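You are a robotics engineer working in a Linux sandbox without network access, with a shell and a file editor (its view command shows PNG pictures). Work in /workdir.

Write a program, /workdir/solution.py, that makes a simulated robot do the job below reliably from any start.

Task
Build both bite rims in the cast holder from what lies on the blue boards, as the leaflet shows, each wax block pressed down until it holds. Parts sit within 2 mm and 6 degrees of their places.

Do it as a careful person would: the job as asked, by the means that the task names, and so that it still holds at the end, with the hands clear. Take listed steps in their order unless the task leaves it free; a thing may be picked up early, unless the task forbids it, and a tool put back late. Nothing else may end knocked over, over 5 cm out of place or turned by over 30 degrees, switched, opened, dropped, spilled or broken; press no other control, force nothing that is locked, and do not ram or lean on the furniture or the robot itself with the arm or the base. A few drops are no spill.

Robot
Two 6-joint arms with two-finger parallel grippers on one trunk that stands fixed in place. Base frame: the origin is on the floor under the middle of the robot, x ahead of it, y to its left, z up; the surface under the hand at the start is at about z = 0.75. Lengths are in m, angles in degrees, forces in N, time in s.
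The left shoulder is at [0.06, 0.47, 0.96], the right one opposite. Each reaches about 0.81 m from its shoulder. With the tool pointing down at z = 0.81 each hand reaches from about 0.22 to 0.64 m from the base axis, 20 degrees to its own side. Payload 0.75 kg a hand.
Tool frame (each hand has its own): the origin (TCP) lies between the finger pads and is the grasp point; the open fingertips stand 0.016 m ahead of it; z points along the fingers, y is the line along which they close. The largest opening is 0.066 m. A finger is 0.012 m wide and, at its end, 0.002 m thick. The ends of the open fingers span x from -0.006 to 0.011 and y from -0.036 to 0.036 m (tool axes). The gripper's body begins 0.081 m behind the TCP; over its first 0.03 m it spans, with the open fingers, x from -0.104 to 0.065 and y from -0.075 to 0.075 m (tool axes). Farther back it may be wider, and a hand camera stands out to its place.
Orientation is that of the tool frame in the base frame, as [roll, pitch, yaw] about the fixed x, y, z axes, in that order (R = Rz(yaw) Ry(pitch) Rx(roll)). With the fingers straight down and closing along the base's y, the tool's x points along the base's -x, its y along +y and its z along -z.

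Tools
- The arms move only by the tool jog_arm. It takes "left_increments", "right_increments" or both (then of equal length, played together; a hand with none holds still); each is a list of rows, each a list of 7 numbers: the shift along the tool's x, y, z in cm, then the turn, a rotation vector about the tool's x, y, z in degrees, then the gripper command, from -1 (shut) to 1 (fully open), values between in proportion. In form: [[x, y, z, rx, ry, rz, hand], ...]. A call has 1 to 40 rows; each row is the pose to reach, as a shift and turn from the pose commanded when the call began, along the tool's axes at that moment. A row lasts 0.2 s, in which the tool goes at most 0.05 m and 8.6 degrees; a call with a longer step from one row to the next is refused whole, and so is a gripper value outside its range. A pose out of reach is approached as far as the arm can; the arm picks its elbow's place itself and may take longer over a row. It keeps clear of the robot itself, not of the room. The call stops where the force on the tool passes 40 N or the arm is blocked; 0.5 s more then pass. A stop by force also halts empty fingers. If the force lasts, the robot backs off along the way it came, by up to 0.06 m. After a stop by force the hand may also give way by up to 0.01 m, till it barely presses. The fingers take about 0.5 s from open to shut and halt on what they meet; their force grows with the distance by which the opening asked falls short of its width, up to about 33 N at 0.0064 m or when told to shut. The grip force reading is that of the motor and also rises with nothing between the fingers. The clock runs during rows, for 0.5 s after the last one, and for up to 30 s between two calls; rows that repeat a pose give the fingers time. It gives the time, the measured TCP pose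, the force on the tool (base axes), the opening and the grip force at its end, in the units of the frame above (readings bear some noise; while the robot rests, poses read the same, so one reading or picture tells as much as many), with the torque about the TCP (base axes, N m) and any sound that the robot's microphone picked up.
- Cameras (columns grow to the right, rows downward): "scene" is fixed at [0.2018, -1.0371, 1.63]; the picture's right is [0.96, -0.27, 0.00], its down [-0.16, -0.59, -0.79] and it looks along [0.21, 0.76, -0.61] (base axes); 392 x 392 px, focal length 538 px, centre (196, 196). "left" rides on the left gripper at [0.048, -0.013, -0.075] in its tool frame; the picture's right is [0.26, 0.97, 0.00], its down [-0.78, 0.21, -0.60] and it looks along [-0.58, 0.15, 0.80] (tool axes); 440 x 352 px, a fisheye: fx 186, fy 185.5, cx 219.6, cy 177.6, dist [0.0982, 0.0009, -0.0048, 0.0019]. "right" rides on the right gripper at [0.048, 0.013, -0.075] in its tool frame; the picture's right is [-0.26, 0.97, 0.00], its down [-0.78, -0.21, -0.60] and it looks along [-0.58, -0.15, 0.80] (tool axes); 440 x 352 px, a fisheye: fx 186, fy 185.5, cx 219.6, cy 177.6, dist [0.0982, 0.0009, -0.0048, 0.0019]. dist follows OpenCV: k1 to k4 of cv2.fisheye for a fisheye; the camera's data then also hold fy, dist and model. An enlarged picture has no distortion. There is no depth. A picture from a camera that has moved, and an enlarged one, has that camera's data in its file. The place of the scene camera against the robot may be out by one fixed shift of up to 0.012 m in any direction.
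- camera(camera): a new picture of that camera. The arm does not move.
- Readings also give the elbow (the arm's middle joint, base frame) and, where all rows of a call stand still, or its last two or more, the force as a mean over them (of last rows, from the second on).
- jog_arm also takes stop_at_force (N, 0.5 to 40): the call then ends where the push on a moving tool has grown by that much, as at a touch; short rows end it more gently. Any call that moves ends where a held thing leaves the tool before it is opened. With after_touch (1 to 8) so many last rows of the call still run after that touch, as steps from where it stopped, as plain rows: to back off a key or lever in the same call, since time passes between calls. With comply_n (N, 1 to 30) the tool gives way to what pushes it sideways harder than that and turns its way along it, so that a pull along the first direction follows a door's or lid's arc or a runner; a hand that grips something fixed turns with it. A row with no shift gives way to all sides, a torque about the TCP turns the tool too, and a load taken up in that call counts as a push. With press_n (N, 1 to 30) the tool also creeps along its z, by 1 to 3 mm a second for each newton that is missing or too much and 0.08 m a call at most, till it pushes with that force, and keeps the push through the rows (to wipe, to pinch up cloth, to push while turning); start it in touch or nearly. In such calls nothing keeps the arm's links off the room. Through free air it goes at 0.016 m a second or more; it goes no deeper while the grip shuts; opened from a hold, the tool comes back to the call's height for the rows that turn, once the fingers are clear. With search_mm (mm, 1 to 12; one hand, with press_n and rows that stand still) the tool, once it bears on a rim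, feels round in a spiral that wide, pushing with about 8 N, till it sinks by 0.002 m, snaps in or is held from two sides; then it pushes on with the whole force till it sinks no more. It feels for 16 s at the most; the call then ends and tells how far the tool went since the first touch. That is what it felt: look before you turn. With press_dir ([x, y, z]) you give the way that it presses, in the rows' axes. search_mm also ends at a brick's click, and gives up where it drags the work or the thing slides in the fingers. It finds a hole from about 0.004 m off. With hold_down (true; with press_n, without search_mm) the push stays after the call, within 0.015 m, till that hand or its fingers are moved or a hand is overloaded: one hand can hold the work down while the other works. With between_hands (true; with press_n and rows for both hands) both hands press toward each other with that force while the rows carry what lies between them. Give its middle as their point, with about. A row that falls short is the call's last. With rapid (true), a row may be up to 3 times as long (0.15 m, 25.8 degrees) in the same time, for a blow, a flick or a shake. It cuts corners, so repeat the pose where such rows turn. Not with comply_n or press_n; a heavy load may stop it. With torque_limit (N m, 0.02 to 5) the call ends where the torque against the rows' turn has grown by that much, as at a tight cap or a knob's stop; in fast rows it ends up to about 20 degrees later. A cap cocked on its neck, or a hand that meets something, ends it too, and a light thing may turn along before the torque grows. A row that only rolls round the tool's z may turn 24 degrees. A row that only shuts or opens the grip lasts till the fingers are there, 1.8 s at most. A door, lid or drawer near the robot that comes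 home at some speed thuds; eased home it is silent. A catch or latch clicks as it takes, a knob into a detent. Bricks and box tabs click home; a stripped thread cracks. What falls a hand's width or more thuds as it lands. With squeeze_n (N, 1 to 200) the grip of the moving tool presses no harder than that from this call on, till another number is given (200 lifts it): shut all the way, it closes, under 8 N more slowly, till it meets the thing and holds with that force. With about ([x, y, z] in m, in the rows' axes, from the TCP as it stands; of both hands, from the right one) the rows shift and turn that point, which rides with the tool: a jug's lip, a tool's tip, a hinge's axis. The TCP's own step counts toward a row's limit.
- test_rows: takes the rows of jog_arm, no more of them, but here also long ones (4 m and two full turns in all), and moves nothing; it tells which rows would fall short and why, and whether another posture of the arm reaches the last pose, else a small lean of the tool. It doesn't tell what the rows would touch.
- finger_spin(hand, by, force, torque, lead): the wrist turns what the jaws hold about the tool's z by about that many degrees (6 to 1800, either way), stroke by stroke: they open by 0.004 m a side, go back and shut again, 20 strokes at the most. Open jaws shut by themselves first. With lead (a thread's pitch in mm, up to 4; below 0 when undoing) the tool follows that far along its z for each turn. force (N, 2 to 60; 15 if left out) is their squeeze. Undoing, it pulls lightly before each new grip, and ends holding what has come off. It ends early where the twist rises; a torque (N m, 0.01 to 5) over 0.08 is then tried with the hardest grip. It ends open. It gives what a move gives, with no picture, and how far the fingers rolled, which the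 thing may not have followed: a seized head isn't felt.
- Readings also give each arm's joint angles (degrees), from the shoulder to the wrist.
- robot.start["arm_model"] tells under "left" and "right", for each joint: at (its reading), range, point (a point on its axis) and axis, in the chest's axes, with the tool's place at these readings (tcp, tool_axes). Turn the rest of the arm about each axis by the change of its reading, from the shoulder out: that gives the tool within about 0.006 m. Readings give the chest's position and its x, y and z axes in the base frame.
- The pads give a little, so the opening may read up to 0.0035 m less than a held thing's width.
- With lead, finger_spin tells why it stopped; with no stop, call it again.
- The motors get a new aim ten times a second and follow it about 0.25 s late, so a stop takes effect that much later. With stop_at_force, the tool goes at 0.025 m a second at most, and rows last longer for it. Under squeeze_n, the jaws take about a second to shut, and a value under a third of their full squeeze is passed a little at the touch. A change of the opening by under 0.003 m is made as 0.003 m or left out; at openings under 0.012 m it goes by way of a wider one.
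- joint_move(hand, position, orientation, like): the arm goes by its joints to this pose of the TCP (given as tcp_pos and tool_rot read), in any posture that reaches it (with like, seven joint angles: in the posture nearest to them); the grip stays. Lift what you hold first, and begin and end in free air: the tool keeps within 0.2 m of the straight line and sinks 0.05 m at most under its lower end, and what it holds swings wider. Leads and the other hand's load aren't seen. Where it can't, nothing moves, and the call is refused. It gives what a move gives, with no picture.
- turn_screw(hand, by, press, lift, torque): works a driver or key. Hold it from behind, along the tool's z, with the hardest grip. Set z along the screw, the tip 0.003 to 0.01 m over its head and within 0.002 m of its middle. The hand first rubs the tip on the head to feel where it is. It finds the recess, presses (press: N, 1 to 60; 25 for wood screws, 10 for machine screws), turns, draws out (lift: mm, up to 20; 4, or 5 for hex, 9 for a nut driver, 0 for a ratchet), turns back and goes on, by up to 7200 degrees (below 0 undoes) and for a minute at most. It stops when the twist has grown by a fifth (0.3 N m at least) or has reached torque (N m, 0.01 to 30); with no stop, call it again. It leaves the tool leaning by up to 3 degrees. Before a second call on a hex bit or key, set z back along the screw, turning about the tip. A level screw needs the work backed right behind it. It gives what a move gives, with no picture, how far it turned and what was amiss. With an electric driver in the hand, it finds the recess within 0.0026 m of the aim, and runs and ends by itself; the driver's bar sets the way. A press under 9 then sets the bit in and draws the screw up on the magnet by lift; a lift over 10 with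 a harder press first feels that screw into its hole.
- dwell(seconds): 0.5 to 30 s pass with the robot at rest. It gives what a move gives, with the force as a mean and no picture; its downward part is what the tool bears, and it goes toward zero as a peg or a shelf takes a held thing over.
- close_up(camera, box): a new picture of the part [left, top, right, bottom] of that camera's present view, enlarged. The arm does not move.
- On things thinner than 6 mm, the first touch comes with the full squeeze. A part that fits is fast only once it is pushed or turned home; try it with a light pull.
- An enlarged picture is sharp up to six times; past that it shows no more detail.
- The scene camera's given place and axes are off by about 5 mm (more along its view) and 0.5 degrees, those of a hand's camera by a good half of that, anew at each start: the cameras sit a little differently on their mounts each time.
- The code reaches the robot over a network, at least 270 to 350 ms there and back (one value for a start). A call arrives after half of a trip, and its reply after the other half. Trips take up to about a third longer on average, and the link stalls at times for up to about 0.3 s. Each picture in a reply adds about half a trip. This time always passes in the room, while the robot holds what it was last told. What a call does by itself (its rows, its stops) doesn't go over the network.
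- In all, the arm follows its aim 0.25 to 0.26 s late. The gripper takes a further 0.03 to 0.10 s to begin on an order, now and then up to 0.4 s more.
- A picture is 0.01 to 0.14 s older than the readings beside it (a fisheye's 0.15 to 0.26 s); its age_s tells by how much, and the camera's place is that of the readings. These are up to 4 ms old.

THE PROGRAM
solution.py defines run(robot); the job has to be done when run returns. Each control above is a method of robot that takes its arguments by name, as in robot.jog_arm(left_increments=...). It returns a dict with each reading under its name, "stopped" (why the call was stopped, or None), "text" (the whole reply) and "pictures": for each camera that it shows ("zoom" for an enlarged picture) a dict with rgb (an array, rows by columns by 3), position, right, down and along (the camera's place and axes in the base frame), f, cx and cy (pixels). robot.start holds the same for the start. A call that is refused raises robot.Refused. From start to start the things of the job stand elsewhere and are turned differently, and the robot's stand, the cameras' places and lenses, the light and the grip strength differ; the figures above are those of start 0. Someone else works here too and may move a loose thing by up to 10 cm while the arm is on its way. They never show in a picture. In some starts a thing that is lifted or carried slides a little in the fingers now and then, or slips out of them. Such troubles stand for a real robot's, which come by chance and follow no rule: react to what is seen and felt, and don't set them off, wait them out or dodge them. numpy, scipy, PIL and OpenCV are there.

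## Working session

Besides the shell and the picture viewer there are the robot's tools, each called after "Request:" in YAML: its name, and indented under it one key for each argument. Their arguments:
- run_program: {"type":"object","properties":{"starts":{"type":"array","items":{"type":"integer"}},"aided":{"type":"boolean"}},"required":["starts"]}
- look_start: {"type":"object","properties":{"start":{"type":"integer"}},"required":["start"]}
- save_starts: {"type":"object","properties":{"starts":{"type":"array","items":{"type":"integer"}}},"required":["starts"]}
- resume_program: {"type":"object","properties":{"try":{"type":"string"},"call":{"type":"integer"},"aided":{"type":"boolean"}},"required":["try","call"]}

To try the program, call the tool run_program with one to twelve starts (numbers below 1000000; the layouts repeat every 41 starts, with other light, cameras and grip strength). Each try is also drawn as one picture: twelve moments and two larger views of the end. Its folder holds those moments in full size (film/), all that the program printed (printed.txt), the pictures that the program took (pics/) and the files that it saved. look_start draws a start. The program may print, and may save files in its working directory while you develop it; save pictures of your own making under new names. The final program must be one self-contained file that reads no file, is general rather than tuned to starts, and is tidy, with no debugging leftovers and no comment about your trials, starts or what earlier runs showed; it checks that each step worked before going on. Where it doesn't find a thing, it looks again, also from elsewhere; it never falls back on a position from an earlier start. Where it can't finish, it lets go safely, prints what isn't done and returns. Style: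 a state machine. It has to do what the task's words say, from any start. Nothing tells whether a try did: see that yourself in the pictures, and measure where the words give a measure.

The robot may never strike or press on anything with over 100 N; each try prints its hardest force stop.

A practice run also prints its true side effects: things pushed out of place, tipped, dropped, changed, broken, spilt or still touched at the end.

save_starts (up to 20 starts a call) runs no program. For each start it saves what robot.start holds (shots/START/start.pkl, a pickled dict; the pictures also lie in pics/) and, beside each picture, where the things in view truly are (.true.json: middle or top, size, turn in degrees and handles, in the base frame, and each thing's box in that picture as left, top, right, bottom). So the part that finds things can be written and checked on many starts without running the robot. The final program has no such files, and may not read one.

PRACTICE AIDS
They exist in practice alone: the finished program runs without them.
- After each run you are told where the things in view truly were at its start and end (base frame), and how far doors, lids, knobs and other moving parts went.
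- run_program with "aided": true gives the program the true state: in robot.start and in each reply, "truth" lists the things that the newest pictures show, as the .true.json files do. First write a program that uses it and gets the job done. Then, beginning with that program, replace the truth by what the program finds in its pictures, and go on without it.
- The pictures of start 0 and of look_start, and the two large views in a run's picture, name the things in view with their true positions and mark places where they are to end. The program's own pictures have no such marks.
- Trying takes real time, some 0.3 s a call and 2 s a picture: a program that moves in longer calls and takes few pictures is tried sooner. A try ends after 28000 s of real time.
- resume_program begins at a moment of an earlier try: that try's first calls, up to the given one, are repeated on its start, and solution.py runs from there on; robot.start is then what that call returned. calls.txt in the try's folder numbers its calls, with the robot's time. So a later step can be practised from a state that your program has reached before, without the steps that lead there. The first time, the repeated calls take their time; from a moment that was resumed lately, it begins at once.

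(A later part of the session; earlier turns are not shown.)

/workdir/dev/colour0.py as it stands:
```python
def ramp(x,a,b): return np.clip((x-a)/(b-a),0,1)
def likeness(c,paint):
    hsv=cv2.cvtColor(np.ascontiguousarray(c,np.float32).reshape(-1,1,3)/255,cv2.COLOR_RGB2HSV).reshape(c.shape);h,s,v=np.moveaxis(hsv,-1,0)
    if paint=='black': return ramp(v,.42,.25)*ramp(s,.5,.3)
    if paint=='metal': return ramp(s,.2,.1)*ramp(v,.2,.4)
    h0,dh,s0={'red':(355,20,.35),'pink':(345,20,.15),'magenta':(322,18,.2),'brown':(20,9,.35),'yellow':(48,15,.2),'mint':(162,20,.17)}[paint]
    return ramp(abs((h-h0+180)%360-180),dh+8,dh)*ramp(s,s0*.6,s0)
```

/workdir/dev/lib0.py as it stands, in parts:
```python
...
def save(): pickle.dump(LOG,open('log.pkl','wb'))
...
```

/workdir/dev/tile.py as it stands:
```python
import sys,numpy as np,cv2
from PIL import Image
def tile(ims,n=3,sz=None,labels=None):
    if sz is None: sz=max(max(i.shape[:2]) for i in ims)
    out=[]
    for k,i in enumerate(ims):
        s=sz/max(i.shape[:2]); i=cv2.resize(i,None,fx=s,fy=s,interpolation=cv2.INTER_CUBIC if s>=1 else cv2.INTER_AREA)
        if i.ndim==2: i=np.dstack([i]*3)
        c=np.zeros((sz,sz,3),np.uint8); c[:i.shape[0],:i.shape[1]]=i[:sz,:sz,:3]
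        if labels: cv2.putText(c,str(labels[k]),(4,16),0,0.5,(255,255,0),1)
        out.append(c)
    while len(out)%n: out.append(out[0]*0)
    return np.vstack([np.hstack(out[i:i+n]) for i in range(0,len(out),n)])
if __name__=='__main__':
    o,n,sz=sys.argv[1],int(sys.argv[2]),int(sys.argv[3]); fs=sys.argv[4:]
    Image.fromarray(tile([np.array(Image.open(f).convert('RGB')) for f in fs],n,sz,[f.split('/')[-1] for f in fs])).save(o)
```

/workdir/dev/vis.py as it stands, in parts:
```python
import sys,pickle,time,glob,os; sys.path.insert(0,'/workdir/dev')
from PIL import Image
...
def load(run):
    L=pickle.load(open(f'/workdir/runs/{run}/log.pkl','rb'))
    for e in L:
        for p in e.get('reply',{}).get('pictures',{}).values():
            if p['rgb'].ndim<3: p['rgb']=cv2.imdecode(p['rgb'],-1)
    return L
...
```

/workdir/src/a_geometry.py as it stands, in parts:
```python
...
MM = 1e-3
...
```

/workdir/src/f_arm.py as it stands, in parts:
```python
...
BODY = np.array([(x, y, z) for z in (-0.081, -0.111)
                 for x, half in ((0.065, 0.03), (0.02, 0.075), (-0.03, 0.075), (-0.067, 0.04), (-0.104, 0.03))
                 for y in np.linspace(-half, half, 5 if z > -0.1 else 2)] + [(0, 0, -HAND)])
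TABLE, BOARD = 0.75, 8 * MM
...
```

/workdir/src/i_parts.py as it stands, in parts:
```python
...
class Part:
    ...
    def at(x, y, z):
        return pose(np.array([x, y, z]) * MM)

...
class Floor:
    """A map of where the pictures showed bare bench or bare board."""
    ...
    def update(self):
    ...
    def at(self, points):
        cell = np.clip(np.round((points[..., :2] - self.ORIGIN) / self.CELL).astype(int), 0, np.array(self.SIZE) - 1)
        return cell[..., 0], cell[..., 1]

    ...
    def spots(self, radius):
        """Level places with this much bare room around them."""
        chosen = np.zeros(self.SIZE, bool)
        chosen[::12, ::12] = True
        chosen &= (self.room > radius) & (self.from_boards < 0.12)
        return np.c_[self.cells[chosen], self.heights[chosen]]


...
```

```bash
cd /workdir/dev; cat > /tmp/d2.py <<'EOF'
import sys; sys.path.insert(0,'/workdir/dev')
from vis import *
L=load('017_start7')
for n in (178,187,258,263,278):
    print(n,L[n]['reply']['text'][:900].replace('\n',' | '));print()
EOF
python /tmp/d2.py; cut -c1-200 ../runs/017_start7/trace.txt | sed -n '69,84p;142,165p'
```

```text
178 clock: 337.4 | left_tcp_pos: [0.2136, 0.3644, 0.7781] | left_tool_rot: [-171.9, -23.6, -168.7] | left_contact_force: [1.3, -0.7, 7.0] | left_moment: [0.27, -0.35, -0.01] | left_grip_width: 0.0245 | left_gripper_force: 0.2 | left_joint angles: [15.5, 13.0, 0.0, 145.7, 26.9, 42.3, 5.1] | left_elbow: [0.1811, 0.4358, 1.2391] | right_tcp_pos: [0.303, -0.4726, 1.0004] | right_tool_rot: [179.9, 1.7, -177.4] | right_contact_force: [0.4, 0.0, -0.3] | right_moment: [0.05, -0.01, 0.0] | right_grip_width: 0.0659 | right_gripper_force: 0.1 | right_joint angles: [-0.8, -22.0, 0.0, 123.5, 0.2, 76.7, -3.4] | right_elbow: [0.0029, -0.4688, 1.261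] | left joints allow a turn about the tool's z of: [180.0, -130.0] | chest position: [-0.0001, -0.0002, 0.9601] | chest axes: [[1.0, 0.0, 0.0001], [0.0, 1.0, 0.0001], [-0.0001, -0.0001, 1.0]] | stops so far: 1, the hardest at 40 N | stopped in row 5 (left hand): the force on the tool passed its limit at

187 clock: 358.6 | left_tcp_pos: [0.2169, 0.3906, 0.7789] | left_tool_rot: [168.9, -25.0, 151.1] | left_contact_force: [0.9, -1.6, 7.8] | left_moment: [-0.49, -0.21, 0.08] | left_grip_width: 0.0238 | left_gripper_force: 0.1 | left_joint angles: [36.0, 16.2, 0.0, 140.3, -10.5, 50.1, 13.2] | left_elbow: [0.1741, 0.387, 1.2321] | right_tcp_pos: [0.303, -0.4726, 1.0004] | right_tool_rot: [179.9, 1.7, -177.4] | right_contact_force: [0.1, 0.0, 0.0] | right_moment: [-0.01, -0.01, -0.02] | right_grip_width: 0.0659 | right_gripper_force: 0.0 | right_joint angles: [-0.8, -22.0, 0.0, 123.5, 0.2, 76.7, -3.4] | right_elbow: [0.0029, -0.4688, 1.261] | left joints allow a turn about the tool's z of: [180.0, -160.0] | chest position: [-0.0001, -0.0002, 0.9601] | chest axes: [[1.0, 0.0, 0.0001], [0.0, 1.0, 0.0001], [-0.0001, -0.0001, 1.0]] | stops so far: 2, the hardest at 43 N | stopped in row 5 (left hand): the force on the tool passed its limit a

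258 clock: 500.9 | left_tcp_pos: [0.2136, 0.2686, 0.8083] | left_tool_rot: [177.9, 1.7, -124.8] | left_contact_force: [1.2, -1.5, 5.4] | left_moment: [0.28, 0.23, 0.01] | left_grip_width: 0.0238 | left_gripper_force: 0.1 | left_joint angles: [53.4, 5.6, 0.0, 139.1, -1.5, 37.9, 109.8] | left_elbow: [0.113, 0.3992, 1.2532] | left hand out of reach, approached as far as the arm can: row 2 (row 2: the arm would meet the robot's body; short by 0.005 m and 0.0 degrees) | right_tcp_pos: [0.303, -0.4726, 1.0004] | right_tool_rot: [179.9, 1.7, -177.4] | right_contact_force: [0.2, 0.4, 0.7] | right_moment: [-0.02, -0.01, 0.03] | right_grip_width: 0.0659 | right_gripper_force: 0.1 | right_joint angles: [-0.8, -22.0, 0.0, 123.5, 0.2, 76.7, -3.5] | right_elbow: [0.0029, -0.4688, 1.261] | left joints allow a turn about the tool's z of: [100.0, 0.0] | chest position: [0.0, -0.0001, 0.9601] | chest axes: [[1.0, 0.0, 0.0], [0.0, 1.0, 0.0], [0.0, 0

263 clock: 514.9 | left_tcp_pos: [0.2117, 0.2616, 0.8138] | left_tool_rot: [-179.4, -1.4, 55.3] | left_contact_force: [1.7, -2.1, 5.7] | left_moment: [0.25, 0.19, 0.01] | left_grip_width: 0.0238 | left_gripper_force: 0.0 | left_joint angles: [54.8, 4.4, 0.0, 139.0, -1.9, 37.7, -68.5] | left_elbow: [0.1079, 0.4019, 1.2541] | left hand out of reach, approached as far as the arm can: row 1 (row 1: the arm would meet the robot's body; short by 0.004 m and 0.0 degrees) | right_tcp_pos: [0.303, -0.4726, 1.0004] | right_tool_rot: [179.9, 1.7, -177.4] | right_contact_force: [-0.4, 0.9, -0.6] | right_moment: [0.0, -0.01, 0.01] | right_grip_width: 0.0659 | right_gripper_force: 0.0 | right_joint angles: [-0.8, -22.0, 0.0, 123.5, 0.2, 76.7, -3.5] | right_elbow: [0.0029, -0.4688, 1.261] | left joints allow a turn about the tool's z of: [100.0, -50.0] | chest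 position: [0.0, -0.0001, 0.9601] | chest axes: [[1.0, 0.0, 0.0], [0.0, 1.0, 0.0], [0.0

278 clock: 552.7 | left_tcp_pos: [0.2096, 0.2642, 0.8115] | left_tool_rot: [-179.9, 6.9, 55.4] | left_contact_force: [1.2, -2.5, 5.4] | left_moment: [0.27, 0.27, -0.11] | left_grip_width: 0.0238 | left_gripper_force: 0.1 | left_joint angles: [48.8, 3.3, 0.0, 141.9, 12.0, 33.9, -85.8] | left_elbow: [0.1112, 0.4121, 1.2562] | left hand out of reach, approached as far as the arm can: row 2 (row 2: the arm would meet the robot's body; short by 0.009 m and 0.0 degrees) | right_tcp_pos: [0.303, -0.4726, 1.0004] | right_tool_rot: [179.9, 1.7, -177.4] | right_contact_force: [0.1, 0.9, 0.1] | right_moment: [0.02, 0.04, 0.02] | right_grip_width: 0.0659 | right_gripper_force: 0.1 | right_joint angles: [-0.8, -22.0, 0.0, 123.5, 0.2, 76.7, -3.5] | right_elbow: [0.0029, -0.4688, 1.261] | left joints allow a turn about the tool's z of: [90.0, -50.0] | chest position: [0.0, -0.0001, 0.9601] | chest axes: [[1.0, 0.0, 0.0], [0.0, 1.0, 0.0], [0.0, 0

 193  370     obs 43 *73 s [78] A err[ 0.6  2.8 -1.7] yaw -0.0 tilt 19.3/20.0
 198  379     settle 4 calls [ 0.3 -0.7  1.6 -0.1  0.2 -0.4]
 199  381     grip 0.0 -> 11.2
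 201  383     obs *65 65 64 63 s [71] A err[ 1.4  2.5 -2.8] yaw  1.5 tilt 19.5/21.0 held [-3.0  1.3  0.3  2.8  1.2 -7.0]
 201  383   stage [ 308.0  356.0  764.0] 90 0
 203  390     obs *67 68 s [75] A err[ 1.0  2.9 -2.5] yaw  0.4 tilt 0.4/5.0 held [-2.9  1.4  0.3  2.9  1.2 -7.1]
 205  394     settle 1 calls [-0.7 -0.4 -0.7 -0.2  0.4  0.0]
 207  397     grip 19.5 -> 19.8
 209  400     obs *77 77 s [81]  err[ 0.2  1.5 -0.2] yaw -0.2 tilt 0.0/0.0
 209  400 done set_down curved block [ 307.2  354.5  763.8]
 209  400   hold curved block left w 10 lean -8 q [-18.8  13.2 137.8 -14.5  28.7 -88.4] cost 0.0+0.0
 212  411     obs *59 63 s [68]  err[ 0.4  1.8 -1.2] yaw  0.1 tilt 0.5/0.0
 214  415     obs *50 56 s [59]  err[ 0.2  1.8 -1.2] yaw -0.0 tilt 0.2/0.0
 220  426     settle 5 calls [ 0.5 -0.6  0.7 -0.1 -0.0 -0.1]
 221  427     grip 0.0 -> 10.7
 223  429     obs 57 57 *57 62 s [65]  err[ 0.1  2.6 -1.7] yaw -0.9 tilt 0.1/1.0 held [-0.6 -0.8  0.9 -0.2  0.1  0.7]
 300  608 done recover second red block [ 209.8  264.9  755.8]
 300  608   hold second red block left w 10 lean -8 q [-47.1  12.1 143.3 -17.3  24.6 -86.6] cost 36.5+3.0
 302  611     obs *72 73 43 57 s [76]  err[ 0.8  1.9 -0.1] yaw -0.4 tilt 0.1/0.0
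 303  614   XX grasp the left arm was stopped: out of reach
 305  618 done recover second red block [ 209.8  264.9  755.9]
 305  618   hold second red block left w 24 lean -16 q [-49.5  20.7 128.7  -5.6  47.2 -10.4] cost 31.7+8.8
 307  626     obs *72 73 44 44 s [75]  err[ 0.6  2.0  0.2] yaw -0.7 tilt 0.2/0.0
 309  629     obs *74 75 s [77]  err[ 0.5  2.0  0.1] yaw -0.7 tilt 0.1/0.0
 320  647     settle 10 calls [ 1.2 -1.2  4.0  0.3  0.2  1.0]
 321  649     grip 0.0 -> 23.0
 323  651     obs *73 73 73 74 s [78]  err[-0.4  2.0 -0.8] yaw -0.5 tilt 0.3/0.0 held [ 0.7 -0.1  4.5 -0.1 -0.5  0.8]
 323  651   stage [ 260.0  308.0  764.0] 0 0
 325  657     obs *68 69 s [73]  err[ 0.7  2.4 -1.2] yaw  0.2 tilt 0.6/1.0 held [ 0.7  0.0  4.5 -0.1 -0.4  0.8]
 328  662     grip 33.0 -> 33.0
 330  665     obs *66 68 43 41 s [69]  err[ 0.7  1.9 -0.3] yaw  0.4 tilt 0.1/0.0
 330  665 done set_down second red block [ 259.7  307.9  763.7]
 330  665   hold second red block left w 10 lean -8 q [-44.8  14.4 135.7  11.6  36.9  40.5] cost 0.0+0.0
 332  673     obs *63 64 42 45 s [66]  err[ 0.4  2.1 -0.5] yaw  0.4 tilt 0.1/0.0
 334  676     obs *67 65 s [69]  err[ 0.2  2.1 -0.5] yaw  0.3 tilt 0.0/0.0
 335  678     settle 1 calls [ 0.6 -0.4  0.7 -0.0 -0.3  0.2]
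 337  682     settle 1 calls [ 0.3 -0.7  0.3 -0.4 -0.2  0.1]
 338  683     grip 0.0 -> 9.0
 340  685     obs *66 66 66 66 s [70]  err[ 0.6  2.2 -0.8] yaw -0.8 tilt 0.3/0.0 held [ 0.5 -0.1  0.2  0.2  0.4  0.2]
 342  692     obs *54 55 s [60, 51, 66]  err[-0.2  2.0 -0.3] yaw  0.1 tilt 0.8/1.0 miss [-3.0 -0.0 33.7 -0.1  0.7  0.4] H err[ 0.0  1.0 -0.1] 
```

```bash
cd /workdir/dev; cat > floors.py <<'EOF'
from vis import *
ims=[];lab=[]
for r in sys.argv[1:]:
    f=Floor();f.votes=pickle.load(open(f'/workdir/runs/{r}/floor.pkl','rb')).astype(float);f.weight[:]=1;f.update()
    im=np.dstack([f.votes[0]*160,f.votes[0]*160,f.votes[1]*255]).astype('u1');im[f.cluttered,0]=255
    b=(f.heights>TABLE+MM).astype('u1');im[b!=cv2.erode(b,np.ones((3,3)))]=255
    for sp in f.spots(0.046): cv2.circle(im,tuple(int(v) for v in f.at(sp)[::-1]),2,(0,255,0),-1)
    ims.append(im[::-1,::-1])
W=[np.hstack(ims[i:i+2]) for i in range(0,len(ims),2)]
Image.fromarray(np.vstack(W)).save('/workdir/view/a.png')
EOF
python floors.py 017_start0 017_start2 017_start4 017_start7 017_start10 017_start14
```

```text
(no output)
```

View /workdir/view/a.png

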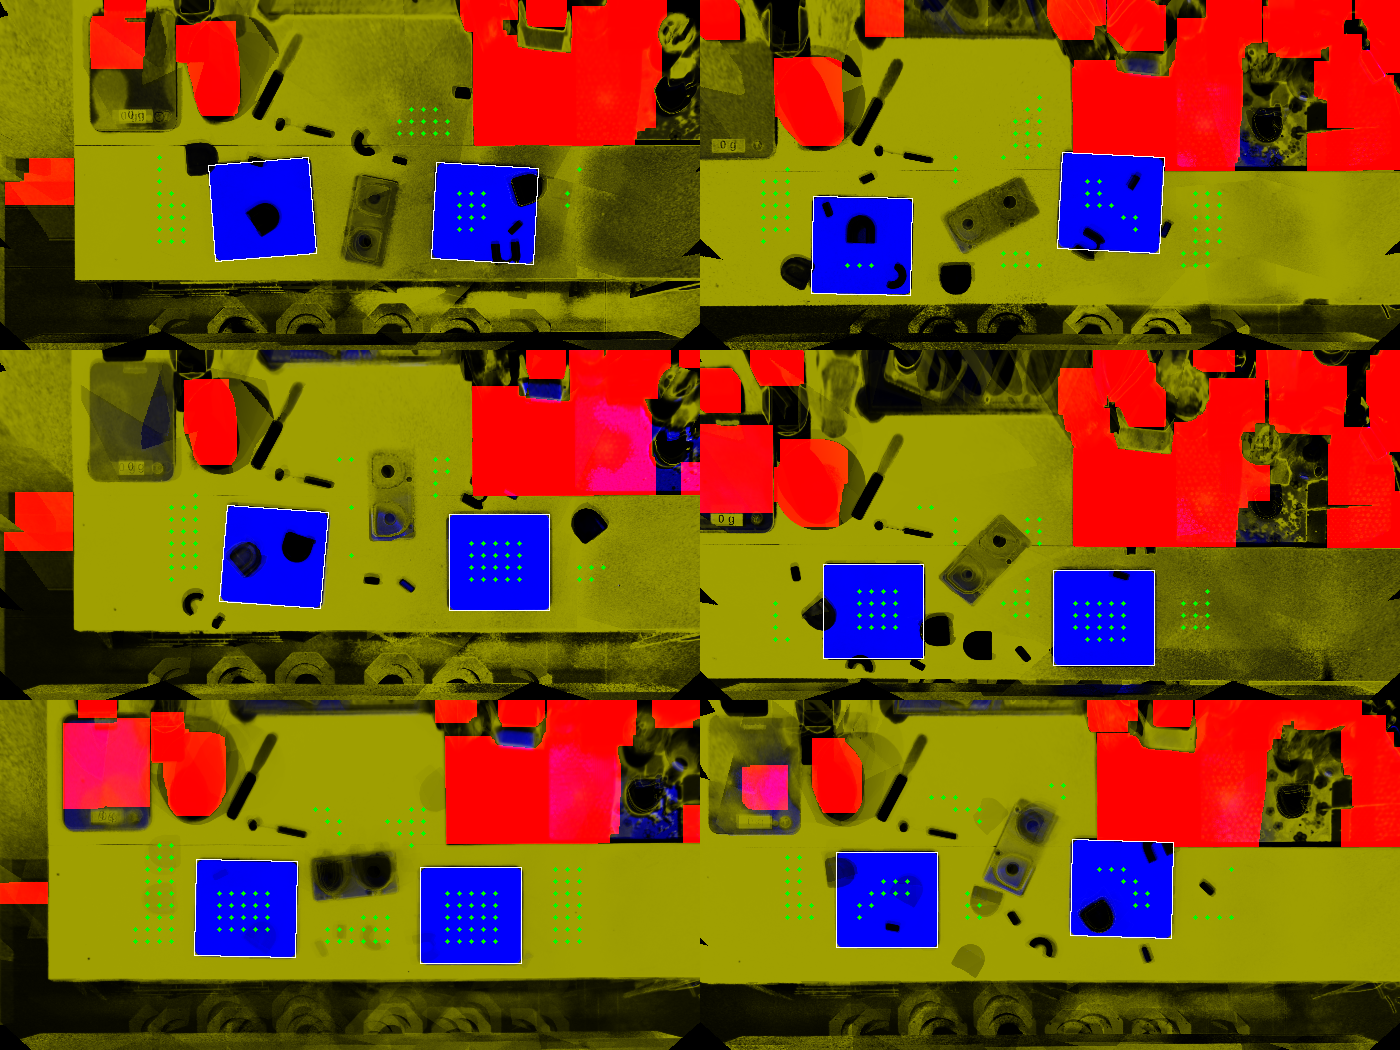

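```bash
cd /workdir/dev; cat exp9.py body2.py body3.py; python body3.py 2>&1 | tail -30
```

```text
import pickle as _pk
def run(robot):
    arms=[Arm(robot,s) for s in('left','right')];rng=np.random.default_rng(int(robot.start['left_tcp_pos'][0]*1e4));out=[]
    for a in arms: a.sync();a.park()
    while len(out)<330:
        a=arms[len(out)%2]
        T=pose([rng.uniform(.17,.36),a.sign*rng.uniform(-.1,.62),rng.uniform(.765,.80)],rot(2,rng.uniform(0,360))@rot(1,rng.uniform(-56,56))@DOWN)
        B=apply(T,BODY)
        if B[:,2].min()<.755 or B[:,0].min()>.25 and T[0,3]-HAND*T[0,2]>.27: continue
        line=[shifted(T,h*UP) for h in np.linspace(.15,0,11)]
        if not all(np.isfinite(strain(a.joints(U))) for U in line): continue
        poses=[a.tool(q) for q in np.linspace(a.q,a.joints(line[0]),13)[1:-1]]+line
        rows=[(twist(inv(a.aim)@U)/spread(10,1)).tolist()+[1.0] for U in poses]
        try: r=robot.test_rows(**{a.side+'_increments':rows});out.append((a.side,poses,r['text']))
        except robot.Refused as x: out.append((a.side,poses,'refused '+str(x)))
    _pk.dump(out,open('tests.pkl','wb'))
    for o in out[:6]: print(o[2][:300])
from vis import *
import re
S=[];wr=[0,0]
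for s in(1,2,3,4):
    for side,poses,text in pickle.load(open(f'../runs/016_start{s}/tests.pkl','rb')):
        m=re.search(r'\(row (\d+): ([^;]*)',text);k=int(m.group(1)) if m else 99
        M=np.diag([1,1 if side=='left' else -1,1,1.])
        if m and 'body' not in m.group(2):
            P0=pose([0.3,.47*M[1,1],1.0],rot(2,180)@DOWN);v=[twist(inv(P0)@T)[3:] for T in poses]
            wrap=k>1 and np.linalg.norm(v[k-1]-v[k-2])>3;wr[int(wrap)]+=1
            if not wrap: print(text[:200],inverse(inv(pose([.06,.47*M[1,1],.96]))@poses[k-1]))
        for i,T in enumerate(poses[:k]):
            if i>=11 and (i<k-1 or 'body' in m.group(2)): S.append((M@T@M,i==k-1))
print('other failures without / with wrap',wr)
T=np.array([s[0] for s in S]);bad=np.array([s[1] for s in S]);print(len(T),bad.sum());np.savez('body2.npz',T=T,bad=bad)
from vis import *
from scipy.optimize import minimize
d=np.load('body2.npz');T,bad=d['T'],d['bad']
def pts(P): return np.swapaxes(T[:,:3,:3]@np.array(P).T+T[:,:3,3:],1,2)*1e3
groups=[pts(BODY[BODY[:,0]>-.05]),pts(BODY[BODY[:,0]<-.05]),pts([(0,.03,.016),(0,-.03,.016)]),pts([(0,0,-HAND)])]
def box(a,b): return np.hypot(np.maximum(a,0),np.maximum(b,0))+np.minimum(np.maximum(a,b),0)
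def clear(p):
    out=[]
    for P,r in zip(groups,p[4:]):
        x,y,z=np.moveaxis(P,-1,0)
        out.append(np.minimum(box(x-p[0],z-p[1]),box(np.hypot(x-60,y-470)-p[2],z-p[3])).min(1)-r)
    return np.min(out,0)
def loss(p):
    c=clear(p);return (np.logaddexp(0,np.where(bad,c,-c)/3)*np.where(bad,3,1)).sum()+.01*p[4]**2
best=min((minimize(loss,p0,method='Powell',options=dict(xtol=.3,ftol=1e-3)) for p0 in([170,830,130,950,10,20,0,45],[190,800,120,1000,0,20,0,40],[150,880,100,900,10,20,0,45])),key=lambda r:r.fun)
p=best.x;print(p,best.fun);c=clear(p)
print('bad',np.percentile(c[bad],[0,5,50,90,95,99,100]));print('good',np.percentile(c[~bad],[0,.1,1,2,5]))
for i in np.flatnonzero(bad)[np.argsort(-c[bad])[:12]]: print(c[i].round(),T[i,:3,3]*1e3,groups[3][i,0],inverse(inv(pose([.06,.47,.96]))@T[i]).round(),T[i,:3,0])
[165.35 808.13  91.7  869.35  29.42  17.62  31.81  45.  ] 1495.4253934845553
bad [-32.46 -17.02  -7.05   5.42   8.89  14.21  20.7 ]
good [-43.2  -19.23  -4.47  -1.5    4.59]
21.0 [238.36  65.98 793.58] [217.66  88.66 990.95] [-68.  28. 105.   5.  39. -23.] [-0.67  0.73 -0.15]
16.0 [245.94  23.47 783.85] [230.9   78.38 975.3 ] [-66.  32. 101.  -5.  30.  12.] [-0.25  0.92 -0.29]
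15.0 [212.47 179.62 792.82] [178.61 176.69 989.65] [-68.  16. 128.  17.  34. -87.] [-0.98 -0.09 -0.17]
15.0 [222.99 321.7  803.9 ] [173.2  299.23 996.03] [ -56.    0.  151.   33.   30. -109.] [-0.88 -0.4  -0.27]
14.0 [240.64 102.29 784.  ] [213.7  126.56 980.42] [-66.  25. 114.   8.  32. -30.] [-0.73  0.66 -0.18]
14.0 [231.55 264.71 802.55] [ 217.62  250.55 1001.3 ] [ -54.    8.  138.   10.   36. -108.] [-0.7  -0.71 -0.1 ]
14.0 [219.34 -45.31 800.22] [182.9  -30.97 996.08] [-76.  44.  74.  11.  56. -60.] [-0.91  0.36 -0.2 ]
14.0 [211.6 229.6 822. ] [123.3  205.32 999.51] [-77.   9. 137.  42.  43.  55.] [0.86 0.24 0.46]
13.0 [239.52 272.91 789.87] [236.58 286.31 989.14] [-46.   8. 141.  -5.  27.  35.] [-0.21  0.97 -0.07]
13.0 [211.94  98.58 772.86] [192.54  97.31 971.66] [-70.  29. 110.   8.  41. 100.] [0.99 0.07 0.1 ]
13.0 [238.86 -12.76 783.12] [244.06   1.81 982.26] [ -69.   43.   79.   -4.   55. -137.] [-0.34 -0.94  0.08]
12.0 [219.45 265.77 796.42] [200.51 273.78 995.1 ] [-54.   5. 144.   7.  26. -38.] [-0.92  0.39 -0.1 ]
```

```bash
cd /workdir/dev; export OMP_NUM_THREADS=1; cat > body4.py <<'EOF'
from vis import *
from scipy.optimize import minimize
d=np.load('body2.npz');T,bad=d['T'],d['bad']
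keep=bad|(np.arange(len(T))%2==0);T,bad=T[keep],bad[keep]
def pts(P): return np.swapaxes(T[:,:3,:3]@np.array(P,float).T+T[:,:3,3:],1,2)*1e3
def box(a,b): return np.hypot(np.maximum(a,0),np.maximum(b,0))+np.minimum(np.maximum(a,b),0)
def run(name,groups,r0):
    def clear(p):
        out=[]
        for P,r in zip(groups,p[4:]):
            x,y,z=np.moveaxis(P,-1,0)
            out.append(np.minimum(box(x-p[0],z-p[1]),box(np.hypot(x-60,y-470)-p[2],z-p[3])).min(1)-r)
        return np.min(out,0)
    def loss(p):
        c=clear(p);return (np.logaddexp(0,np.where(bad,c,-c)/3)*np.where(bad,2,1)).sum()
    b=minimize(loss,[165,808,92,869,*r0],method='Powell',options=dict(xtol=.3,ftol=2e-3));c=clear(b.x)
    print(name,b.x,round(b.fun),'bad',np.percentile(c[bad],[5,50,90,99,100]),'good',np.percentile(c[~bad],[.1,1,2,5]),flush=True)
ax=lambda *zs:pts([(0,0,z) for z in zs])
run('axis',[ax(0),ax(-.03),ax(-.06),ax(-.09),ax(-.12),ax(-.16,-.2)],[48,50,60,70,70,50])
run('body+axis',[pts(BODY[BODY[:,0]>-.05]),pts(BODY[BODY[:,0]<-.05]),ax(0),ax(-.03),ax(-.06)],[29,18,48,50,55])
run('body+fingers',[pts(BODY[BODY[:,0]>-.05]),pts(BODY[BODY[:,0]<-.05]),pts([(0,.035,0),(0,-.035,0)]),pts([(0,.045,-.03),(0,-.045,-.03)]),pts([(0,.05,-.06),(0,-.05,-.06)]),ax(0,-.03)],[29,18,25,25,25,45])
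EOF
python body4.py
```

```text
axis [198.12 839.35 127.83 902.73  11.84  26.92  30.7   53.45  30.51  30.03] 929 bad [-21.64  -6.98   2.3   20.06  33.31] good [-21.21  -8.78  -3.48   4.12]
body+axis [194.11 835.45 118.93 921.58  -9.34 -12.32  16.81  31.38  43.6 ] 813 bad [-21.97  -7.41   1.99   6.36   8.84] good [-19.55  -8.77  -2.97   4.14]
body+fingers [164.46 822.9   90.9  889.46  13.     8.66  29.78  36.57  25.    29.8 ] 482 bad [-17.34  -7.82  -1.13   5.74  14.27] good [-20.3   -2.44   0.71   5.76]
```

```bash
cd /workdir; cut -c1-200 runs/017_start14/trace.txt | sed -n '11,140p'
```

```text
  93  175   hold mint cast left w 58 lean -8 q [-8.9 33.7 97.2  6.4 50.7 65.9] cost 0.0+16.9
  95  182     obs *69 70 s [74]  err[-4.1  1.2  1.0] yaw  0.3 tilt 0.1/0.0
  97  185     obs *73 73 s [77]  err[-4.2  1.2  0.9] yaw  0.4 tilt 0.1/0.0
 100  190     settle 2 calls [ 0.0 -0.8  0.0 -1.8  0.5 -0.0]
 101  192     grip 0.0 -> 57.2
 103  194     obs *70 69 69 70 s [74]  err[-4.2  1.3  0.8] yaw  0.4 tilt 0.1/0.0 held [ 0.9 -0.0  0.3 -0.6  1.6 -0.2]
 103  194   stage [ 500.0  500.0  761.3] 60 0
 105  200     obs *69 69 s [74]  err[-4.1  1.6  0.9] yaw -0.3 tilt 0.4/0.0 held [ 0.9 -0.0  0.3 -0.6  1.6 -0.2]
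 108  206     grip 67.0 -> 66.0
 110  208     obs *73 73 s [78]  err[-4.3  1.8  1.1] yaw -0.2 tilt 0.0/0.0
 110  208 done set_down mint cast [ 500.7  499.8  762.1]
 110  208   hold mint cast left w 57 lean -32 q [ 15.6  49.9  74.0 -25.5  79.7 -37.5] cost 2.9+6.9
 112  216     obs *75 76 s [80]  err[-4.3  1.9  1.2] yaw -0.1 tilt 0.3/0.0
 114  219     obs *77 78 s [81]  err[-4.2  1.9  0.8] yaw -0.1 tilt 0.0/0.0
 116  223     settle 2 calls [ 0.1 -1.3  0.1 -1.3 -0.4  0.3]
 119  228     settle 2 calls [-0.3  0.5  0.8 -0.4  0.5 -0.0]
 120  230     grip 0.0 -> 56.2
 122  232     obs 72 72 *73 72 s [77]  err[-3.4  2.2 -0.5] yaw  0.0 tilt 0.0/1.0 held [-0.3 -0.0  0.8  0.4 -0.6  0.3]
 125  248     obs *70 73 s [77, 78]  err[-2.6  2.4 -0.6] yaw  1.3 tilt 0.3/4.0 miss [-2.4  2.8 37.5 -0.3 -0.2  0.8] H err[-1.4  1.7 -0.4] 
 130  257     settle 4 calls [-0.4 -0.3  1.0 -0.5  0.5 -0.2]
 131  257     obs *66 70 s [73, 74]  err[-2.0  2.7 -0.3] yaw  1.1 tilt 0.8/4.0 miss [-0.1  0.4  7.3  0.6 -0.4 -0.1] H err[-1.8  2.0  0.2] 
 134  262     press 1 [4.3, -4.64, 5.87]
 135  264     grip 66.0 -> 66.0
 137  266     obs *77 78 s [82, 74]  err[-1.5  1.7  1.2] yaw  0.5 tilt 0.2/0.0 miss [-0.2 -0.1  0.6 -0.2 -0.0 -0.8] H err[-1.6  1.7  0.4] 
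 137  266 done release mint cast [ 581.5   42.8  773.6]
 137  266   hold upper baseplate left w 15 lean -32 q [-10.5  44.4  84.2 -36.2  66.2 -54.2] cost 4.4+10.9
 140  283     obs *63 65 s [70]  err[-4.1  1.9 -2.3] yaw  0.8 tilt 0.1/0.0
 142  286     obs *67 70 s [75]  err[-4.3  2.2 -1.9] yaw  0.8 tilt 0.3/0.0
 145  292     settle 2 calls [ 0.3 -0.8  0.4  0.1  0.2  0.2]
 146  294     grip 0.0 -> 15.8
 148  296     obs *73 72 72 77 s [80]  err[-5.1  2.3  0.7] yaw  0.8 tilt 0.4/7.0 held [-0.5  0.2 -2.8 -0.5 -0.2  0.1]
 151  313     obs 71 *78 s [83, 30, 76] A err[-1.6  0.9  0.2] yaw  0.2 tilt 5.9/8.0 miss [ 0.8 -0.2 41.4  5.8  0.9 -1.3] H err[-1.5  1.7 -0.4] 
 159  327     settle 7 calls [ 0.3  0.3 -2.0 -1.4  0.3 -0.5]
 160  327     obs *76 78 s [79, 0, 75] A err[-1.7  1.8 -0.2] yaw  0.0 tilt 1.4/4.0 miss [-0.1 -0.4  6.6  1.4  0.2 -0.5] H err[-1.5  1.7  0.0] 
 160  327   XX observe the mint cast is not where it was expected
 162  331 done recover upper baseplate [ 582.6   44.0  840.3]
 162  331   stage [ 404.0  164.0  754.8] 60 0
 165  348     obs *76 79 s [82] A err[-2.6  0.8  0.5] yaw  1.3 tilt 0.5/4.0 held [-1.4 -1.0 -1.8 -5.5  0.6 -3.0]
 168  354     grip 24.0 -> 24.2
 170  356     obs *70 70 s [74]  err[-2.2  1.1  0.3] yaw  1.1 tilt 0.0/0.0
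 170  356 done set_down upper baseplate [ 403.8  164.1  755.3]
 175  366     obs *57 57 s [64, 73]  err[-1.9  2.4  1.1] yaw  0.5 tilt 0.3/0.0 miss [ 0.0 -0.1  0.4 -0.1  0.6 -0.6] H err[-1.7  2.4  0.7] 
 175  366 done review upper baseplate [ 403.8  164.1  755.3]
 175  366   hold upper baseplate left w 15 lean -32 q [-29.6  51.9  70.2 -30.3  76.5 -48.3] cost 5.0+10.5
 177  373     obs *70 67 s [73]  err[-2.4  0.6 -0.1] yaw  1.0 tilt 0.1/0.0
 179  376     obs *70 69 s [75]  err[-2.8  0.7 -0.4] yaw  0.7 tilt 0.1/0.0
 182  382     settle 2 calls [ 1.0 -0.1  0.3 -1.2  0.7  0.4]
 183  383     grip 0.0 -> 13.0
 185  386     obs 78 78 *78 78 s [81]  err[-2.0  1.2  0.2] yaw  0.1 tilt 0.1/0.0 held [-1.2 -0.3  2.2 -4.2 -1.3  5.0]
 187  393     obs *78 78 s [81, 0, 75]  err[-2.1  1.5  0.7] yaw  0.2 tilt 0.2/0.0 miss [ 0.9 -0.2 38.5  0.2  0.0  0.1] H err[-1.8  2.4  0.0] 
 187  393   XX observe the mint cast is not where it was expected
 189  396 done recover upper baseplate [ 581.3   46.8  835.5]
 189  396   stage [ 404.0  164.0  754.8] 60 0
 191  403     obs *78 78 s [82]  err[-2.4  0.8 -0.4] yaw  0.2 tilt 0.3/0.0 held [-1.5 -0.3  2.3 -4.4 -1.3  5.4]
 193  407     settle 1 calls [-0.7  0.6 -2.0 -0.2  0.4 -0.1]
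 195  410     grip 24.0 -> 23.9
 197  412     obs *69 65 s [72]  err[-2.4  0.8  0.1] yaw  0.2 tilt 0.1/0.0
 197  412 done set_down upper baseplate [ 404.6  163.8  755.1]
 202  422     obs *55 56 s [63, 72]  err[-1.9  2.2  1.3] yaw  0.6 tilt 0.3/0.0 miss [ 0.1 -0.1  0.5 -0.1  0.6 -0.5] H err[-1.7  2.1  0.8] 
 202  422 done review upper baseplate [ 404.6  163.8  755.1]
 202  422   hold upper baseplate left w 15 lean 32 q [-26.9  42.1  89.9 -42.6  55.2 116.1] cost 6.0+10.1
 204  429     obs *-5 -4 s [0]  err[ 78.6   5.8   0.1] yaw  0.2 tilt 0.1/0.0
 204  429   XX observe the upper baseplate is not where it was expected
 206  432 done recover upper baseplate [ 404.6  163.8  755.1]
 209  438 done search upper baseplate [ 322.4  158.0  752.5]
 209  438   hold upper baseplate left w 15 lean 34 q [-32.1  34.4 108.4 -52.3  46.1 123.3] cost 6.3+10.1
 211  445     obs *69 70 s [73]  err[-2.9  0.3 -0.5] yaw  0.4 tilt 0.2/0.0
 213  448     obs *63 64 s [68]  err[-2.9  0.2 -0.6] yaw  0.5 tilt 0.2/0.0
 215  452     grip 0.0 -> 14.6
 217  454     obs 50 49 50 *66 s [71] A err[-2.5  0.2  0.2] yaw  0.4 tilt 3.1/3.0 held [-0.6  0.6  0.2  5.1 -0.3  1.4]
 217  454   stage [ 404.0  164.0  754.8] 30 0
 219  460     obs *64 65 s [70] A err[-3.4  1.1 -1.3] yaw  1.1 tilt 0.6/1.0 held [-0.5  0.7  0.4  5.2 -0.3  1.3]
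 222  466     grip 24.0 -> 24.4
 224  468     obs *73 74 s [77]  err[-2.4  0.5 -0.8] yaw  0.7 tilt 0.3/0.0
 224  468 done set_down upper baseplate [ 404.6  163.5  754.2]
 224  468   hold upper baseplate left w 15 lean 32 q [-29.8  50.7  72.3 -31.6  74.8 130.6] cost 6.0+10.1
 226  472     obs *74 74 s [78]  err[-2.4  0.7 -0.7] yaw  0.8 tilt 0.3/0.0
 228  476     obs *70 70 s [74]  err[-2.6  0.5 -0.6] yaw  0.7 tilt 0.2/0.0
 230  480     grip 0.0 -> 14.0
 232  482     obs 58 58 58 *68 s [72] A err[-3.2  0.9 -0.8] yaw  0.9 tilt 2.4/3.0 held [ 0.9  0.3  1.3  3.7  2.2  2.2]
 232  482   stage [ 404.0  164.0  754.8] 30 0
 234  487     obs *68 68 s [72] A err[-3.0  0.3 -0.3] yaw  0.8 tilt 0.2/1.0 held [ 1.0  0.3  1.3  3.8  2.2  2.3]
 237  492     grip 24.0 -> 24.5
 239  495     obs *74 74 s [78]  err[-2.5  0.4 -0.6] yaw  0.4 tilt 0.3/0.0
 239  495 done set_down upper baseplate [ 403.5  164.4  754.4]
 239  495   hold upper baseplate left w 15 lean 32 q [-29.8  50.5  72.6 -31.5  74.8 130.8] cost 6.0+10.1
 241  499     obs *75 75 s [78]  err[-2.1  0.3 -0.7] yaw  0.4 tilt 0.3/0.0
 243  502     obs *70 71 s [74]  err[-2.6  0.6 -0.4] yaw  0.4 tilt 0.2/0.0
 245  506     grip 0.0 -> 13.4
 247  508     obs *65 65 65 66 s [71]  err[-3.8  0.3 -0.2] yaw  0.8 tilt 0.3/1.0 held [ 0.4  0.2  1.5  3.1 -0.0  3.4]
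 248  514    !! stopped in row 18 (left hand): the held thing left the tool; the commanded pose is now the measured one
 248  514   XX carry the left arm was stopped: stopped in row 18 (left hand): the held thing left the tool; the commanded pose is now the measured one
 249  515     grip 24.0 -> 24.0
 251  518 done recover upper baseplate [ 490.9  123.3  859.2]
 255  521 done search upper baseplate [ 608.3  124.3  754.6]
 255  521   hold upper baseplate left w 15 lean -32 q [-33.7  52.7  68.8  20.1  28.8 140.3] cost 5.8+11.9
 257  531     obs *74 74 s [78]  err[-2.0  1.9  0.1] yaw  0.4 tilt 0.0/0.0
 259  534     obs *76 76 s [79]  err[-2.2  2.2  0.2] yaw  0.4 tilt 0.0/0.0
 261  538     grip 0.0 -> 13.2
 263  540     obs *77 77 77 79 s [83]  err[-2.7  1.3  1.0] yaw  0.8 tilt 0.7/5.0 held [-0.4 -0.3 -1.3 -1.6 -0.1  1.9]
 265  545     obs *76 78 s [82, 0, 66]  err[-1.7  1.1  0.7] yaw  1.4 tilt 0.3/5.0 miss [-0.4 -2.9 44.5 -0.0  0.3  0.2] H err[-1.7  2.2  0.0] 
 265  545   XX observe the mint cast is not where it was expected
 267  549 done recover upper baseplate [ 581.4   49.4  835.2]
 267  549   stage [ 428.0  380.0  762.8] 0 0
 270  562     obs *75 76 s [80]  err[-3.1  2.2  1.3] yaw  1.8 tilt 0.3/4.0 held [-2.3 -0.4  0.0 -2.0 -0.1  2.9]
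 273  567     grip 24.0 -> 24.1
 275  570     obs *69 70 s [75]  err[-4.9  2.1 -1.6] yaw -0.1 tilt 0.2/0.0
 275  570 done set_down upper baseplate [ 427.1  381.1  761.4]
 280  580     obs *56 57 s [63, 72]  err[-2.0  2.0  1.4] yaw  0.6 tilt 0.3/0.0 miss [-0.0 -0.0  0.3 -0.1  0.6 -0.6] H err[-1.9  2.0  1.1] 
 280  580 done review upper baseplate [ 427.1  381.1  761.4]
 280  580   hold upper baseplate left w 15 lean -40 q [-11.3  51.8  73.2 -10.1  93.2  -9.8] cost 5.4+9.8
 282  586     obs *70 71 s [74]  err[-4.9  2.3 -2.2] yaw -0.1 tilt 0.1/0.0
 284  590     obs *68 69 s [72]  err[-5.0  2.4 -1.6] yaw -0.2 tilt 0.2/0.0
 285  592     settle 1 calls [-0.3 -0.5  0.5 -0.2  0.2 -0.1]
 287  595     grip 0.0 -> 15.8
 289  598     obs 66 66 65 *74 s [79] A err[-5.1  1.7 -1.4] yaw  0.7 tilt 7.3/9.0 held [-2.2 -0.5  0.5 -9.3  1.7  0.0]
 292  611     obs *75 78 s [81, 0, 69] A err[-1.6  1.0 -1.7] yaw  0.8 tilt 0.1/3.0 miss [ 1.7  1.5 41.1  0.1 -0.1 -0.5] H err[-2.0  2.0  0.0] 
 292  611   XX observe the mint cast is not where it was expected
 294  614 done recover upper baseplate [ 578.0   45.1  832.5]
 294  614   stage [ 428.0  380.0  762.8] 30 0
 295  620    !! stopped in row 20 (left hand): the held thing left the tool; the commanded pose is now the measured one
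 295  620   XX set_down the left arm was stopped: stopped in row 20 (left hand): the held thing left the tool; the commanded pose is now the measured one
 296  622     grip 24.0 -> 24.0
 298  624 done recover upper baseplate [ 570.2  223.3  864.9]
 305  643 done search upper baseplate None
 346  727   found mint cast err[-2.0  2.5  0.3] yaw  1.3 tilt 0.0/0.0 
 346  727   found upper baseplate err[-3.5  0.0  8.3] yaw-179.1 tilt 14.5/180.0 0.77@322,158 0.65@608,124 0.66@432,130 0.68@432,130 0.39@434,128
 346  727   found curved block err[-1.2  0.2  0.9] yaw  0.6 tilt 0.9/0.0 
 346  727   found first red block err[-3.5  1.7 -3.3] yaw  0.3 tilt 3.0/0.0 
 346  727   found second red block err[-2.3  1.4  2.9] yaw  0.4 tilt 0.2/0.0 
```

```bash
cd /workdir; cut -c1-200 runs/017_start10/trace.txt | grep -n "XX\|done\|stage\|!!" | cut -c1-150 | head -60
```

```text
13: 108  209   XX observe the mint cast is not where it was expected
14: 110  213 done recover mint cast [ 435.9  380.4  762.4]
15: 113  220 done search mint cast [ 517.8  380.4  761.8]
21: 122  242    !! stopped in row 8 (left hand): the held thing left the tool; the commanded pose is now the measured one
22: 122  242   XX carry the left arm was stopped: stopped in row 8 (left hand): the held thing left the tool; the commanded pose is now the measured o
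24: 125  246 done recover mint cast [ 520.7  366.5  858.5]
25: 128  252 done search mint cast [ 532.0  370.1  761.8]
44: 163  322 done release mint cast [ 480.6   35.4  773.7]
52: 177  360   XX observe the mint cast is not where it was expected
53: 179  364 done recover upper baseplate [ 476.7   36.3  841.5]
54: 179  364   stage [ 452.0  164.0  762.8] 150 0
58: 187  388 done set_down upper baseplate [ 451.9  163.3  762.8]
60: 193  405 done review upper baseplate [ 451.9  163.3  762.8]
67: 205  445   XX observe the mint cast is not where it was expected
68: 206  448    !! stopped in row 5 (left hand): the held thing left the tool; the commanded pose is now the measured one
69: 206  448   XX recover the left arm was stopped: stopped in row 5 (left hand): the held thing left the tool; the commanded pose is now the measured
71: 209  452 done recover upper baseplate [ 478.9   36.7  844.0]
72: 213  460 done search upper baseplate [ 464.7   43.5  790.1]
74: 219  478 done review upper baseplate [ 464.7   43.5  790.1]
80: 228  503   stage [ 452.0  164.0  762.8] 120 0
84: 235  519 done set_down upper baseplate [ 451.7  163.2  762.2]
98: 266  585 done release upper baseplate [ 480.2   34.5  783.8]
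114: 323  707    !! heard: snap
118: 327  713 done release curved block [ 469.1   34.6  792.6]
130: 349  763    !! heard: snap
134: 353  768 done release first red block [ 492.3   56.4  793.5]
149: 387  846    !! heard: snap
153: 391  851 done release second red block [ 496.7   18.0  793.3]
172: 434  930 done release yellow cast [492.6 -53.2 778.6]
180: 454  970    !! stopped in row 17 (right hand): the held thing left the tool; the commanded pose is now the measured one
181: 454  970   XX carry the right arm was stopped: stopped in row 17 (right hand): the held thing left the tool; the commanded pose is now the measur
183: 457  974 done recover lower baseplate [ 380.6 -127.8  854.7]
184: 460  980 done search lower baseplate [ 521.2 -132.0  757.9]
192: 472 1008   stage [ 452.0 -196.0  762.8] 0 0
196: 479 1023 done set_down lower baseplate [ 452.6 -196.3  762.0]
213: 510 1086 done release lower baseplate [493.9 -54.1 781.9]
223: 529 1122    !! heard: snap
227: 533 1127 done release first pink block [500.2 -33.7 792.6]
235: 544 1161   stage [ 332.0 -172.0  764.0] 120 0
239: 551 1180 done set_down second pink block [ 332.3 -171.1  763.3]
250: 573 1226    !! heard: snap
254: 577 1232 done release second pink block [504.0 -73.6 792.4]
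260: 590 1263 done review None None
264: 595 1280   XX observe the mint cast is not where it was expected
265: 597 1284 done recover mint cast [ 481.8   32.8  761.3]
266: 604 1308 done search mint cast None
276: 641 1384   XX choose the mint cast has not been found
277: 643 1388 done recover mint cast None
287: 680 1466   XX choose the mint cast has not been found
288: 682 1469 done recover mint cast None
298: 719 1547   XX choose the mint cast has not been found
299: 721 1551 done recover mint cast None
309: 758 1629   XX choose the mint cast has not been found
310: 760 1632 done recover mint cast None
320: 797 1711   XX choose the mint cast has not been found
321: 799 1714 done recover mint cast None
331: 837 1798   XX choose the mint cast has not been found
332: 839 1802 done recover mint cast None
342: 876 1880   XX choose the mint cast has not been found
343: 878 1883 done recover mint cast None
```

```bash
cd /workdir/dev; cat > /tmp/d3.py <<'EOF'
import sys; sys.path.insert(0,'/workdir/dev')
from vis import *
L=load('017_start14')
for n in list(range(146,168))+list(range(245,249))+list(range(287,296)):
    r=L[n]['reply']
    if 'left_tcp_pos' in r and L[n]['call']!='close_up':
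        t=[t for t in r.get('truth',[]) if t['name']=='upper baseplate']
        print(n,L[n]['call'],r['clock'],np.array(r['left_tcp_pos'])*1e3,r['left_grip_width'],r['left_gripper_force'],len(L[n]['kw'].get('left_increments',[])),[ (np.array(x['centre'])*1e3,x['tilt']) for x in t])
EOF
python /tmp/d3.py; cat look.py
```

```text
146 jog_arm 294.0 [490.1 279.8 780. ] 0.0158 32.9 4 [(array([466., 281., 765.]), 6)]
147 jog_arm 296.2 [489.1 280.  810.3] 0.0156 33.0 7 [(array([466., 281., 795.]), 7)]
149 jog_arm 306.0 [547.4 185.4 881.3] 0.0155 32.8 40 [(array([566., 185., 867.]), 43)]
150 jog_arm 313.5 [583.5  65.5 836.1] 0.0154 33.2 33 [(array([583.,  44., 823.]), 8)]
152 jog_arm 316.2 [582.8  63.5 805.5] 0.0154 32.5 7 [(array([584.,  43., 792.]), 2)]
153 jog_arm 317.8 [583.7  62.6 807.5] 0.0154 33.7 4 [(array([585.,  42., 794.]), 2)]
154 jog_arm 319.5 [582.6  62.7 806.9] 0.0154 32.6 4 [(array([584.,  42., 794.]), 2)]
155 jog_arm 321.1 [582.7  62.3 806. ] 0.0154 32.7 4 [(array([584.,  42., 793.]), 2)]
156 jog_arm 322.7 [585.5  65.2 807.2] 0.0154 32.9 4 [(array([587.,  45., 794.]), 3)]
157 jog_arm 324.3 [583.4  63.  802.8] 0.0154 33.1 4 [(array([584.,  42., 790.]), 4)]
158 jog_arm 326.0 [584.7  63.6 806.1] 0.0154 33.0 4 [(array([586.,  43., 793.]), 4)]
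159 jog_arm 327.6 [583.4  64.4 802.1] 0.0154 33.5 4 [(array([584.,  43., 789.]), 4)]
161 jog_arm 330.7 [584.6  62.3 858.8] 0.0154 33.2 9 [(array([586.,  42., 846.]), 4)]
162 joint_move 331.8 [583.4  63.1 853.7] 0.0154 32.7 0 [(array([584.,  43., 841.]), 4)]
163 jog_arm 341.2 [490.6 134.6 891.6] 0.0154 32.8 40 [(array([502., 143., 871.]), 43)]
164 jog_arm 348.8 [428.1 163.9 784.4] 0.0152 32.8 34 [(array([404., 164., 768.]), 4)]
166 jog_arm 350.9 [430.3 162.8 772.7] 0.0152 32.6 4 [(array([407., 162., 757.]), 4)]
167 jog_arm 352.5 [432.2 161.9 772.4] 0.0152 32.6 4 [(array([408., 161., 756.]), 3)]
245 jog_arm 506.1 [422.5 147.2 776.3] 0.0134 33.2 4 [(array([409., 164., 755.]), 1)]
246 jog_arm 508.4 [421.  146.8 807.6] 0.0134 33.6 7 [(array([408., 164., 786.]), 1)]
248 jog_arm 514.2 [510.8 120.  879.8] 0.0 22.4 33 [(array([610., 123., 755.]), 0)]
287 jog_arm 595.7 [441.6 359.  773.7] 0.0158 33.1 4 [(array([435., 379., 764.]), 2)]
288 jog_arm 598.0 [439.5 359.5 801.9] 0.0148 33.2 7 [(array([433., 380., 793.]), 9)]
290 jog_arm 607.8 [565.5 153.9 868.2] 0.0145 33.2 40 [(array([579., 137., 859.]), 20)]
291 jog_arm 611.4 [577.7  64.1 836.7] 0.0144 33.3 14 [(array([581.,  43., 824.]), 3)]
293 jog_arm 613.8 [578.1  63.6 853.7] 0.0144 32.5 5 [(array([581.,  43., 841.]), 3)]
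294 joint_move 614.8 [576.4  64.9 846.2] 0.0144 32.8 0 [(array([579.,  44., 834.]), 3)]
295 jog_arm 620.4 [552.6 228.7 876.1] 0.0 26.0 40 [(array([436., 130., 755.]), 180)]
from vis import *
ims=[];lab=[];sz=int(sys.argv[1]);cols=int(sys.argv[2])
for spec in sys.argv[3:]:
    run,ns=spec.split(':');run=run if '_' in run else '015_start'+run
    L=load(run);N=notes(run)
    for n in map(int,ns.split(',')):
        a,pics,P,note=scene(L,N,n);p=P[note['part']+1];pic=pics[-1];eye=inv(pic.T)
        bodies=[Body(p.shape,eye@p.T),a.fingers()]+[Body(q.shape,eye@q.T,fixed=True) for q in P if q is not p and q.T is not None and np.linalg.norm(q.middle()-p.middle())<.1]
        ims.append(draw(pic,bodies,1.5,crop=True));lab.append(f"{run[4:]} {n}")
show(ims,cols,sz,lab)
```

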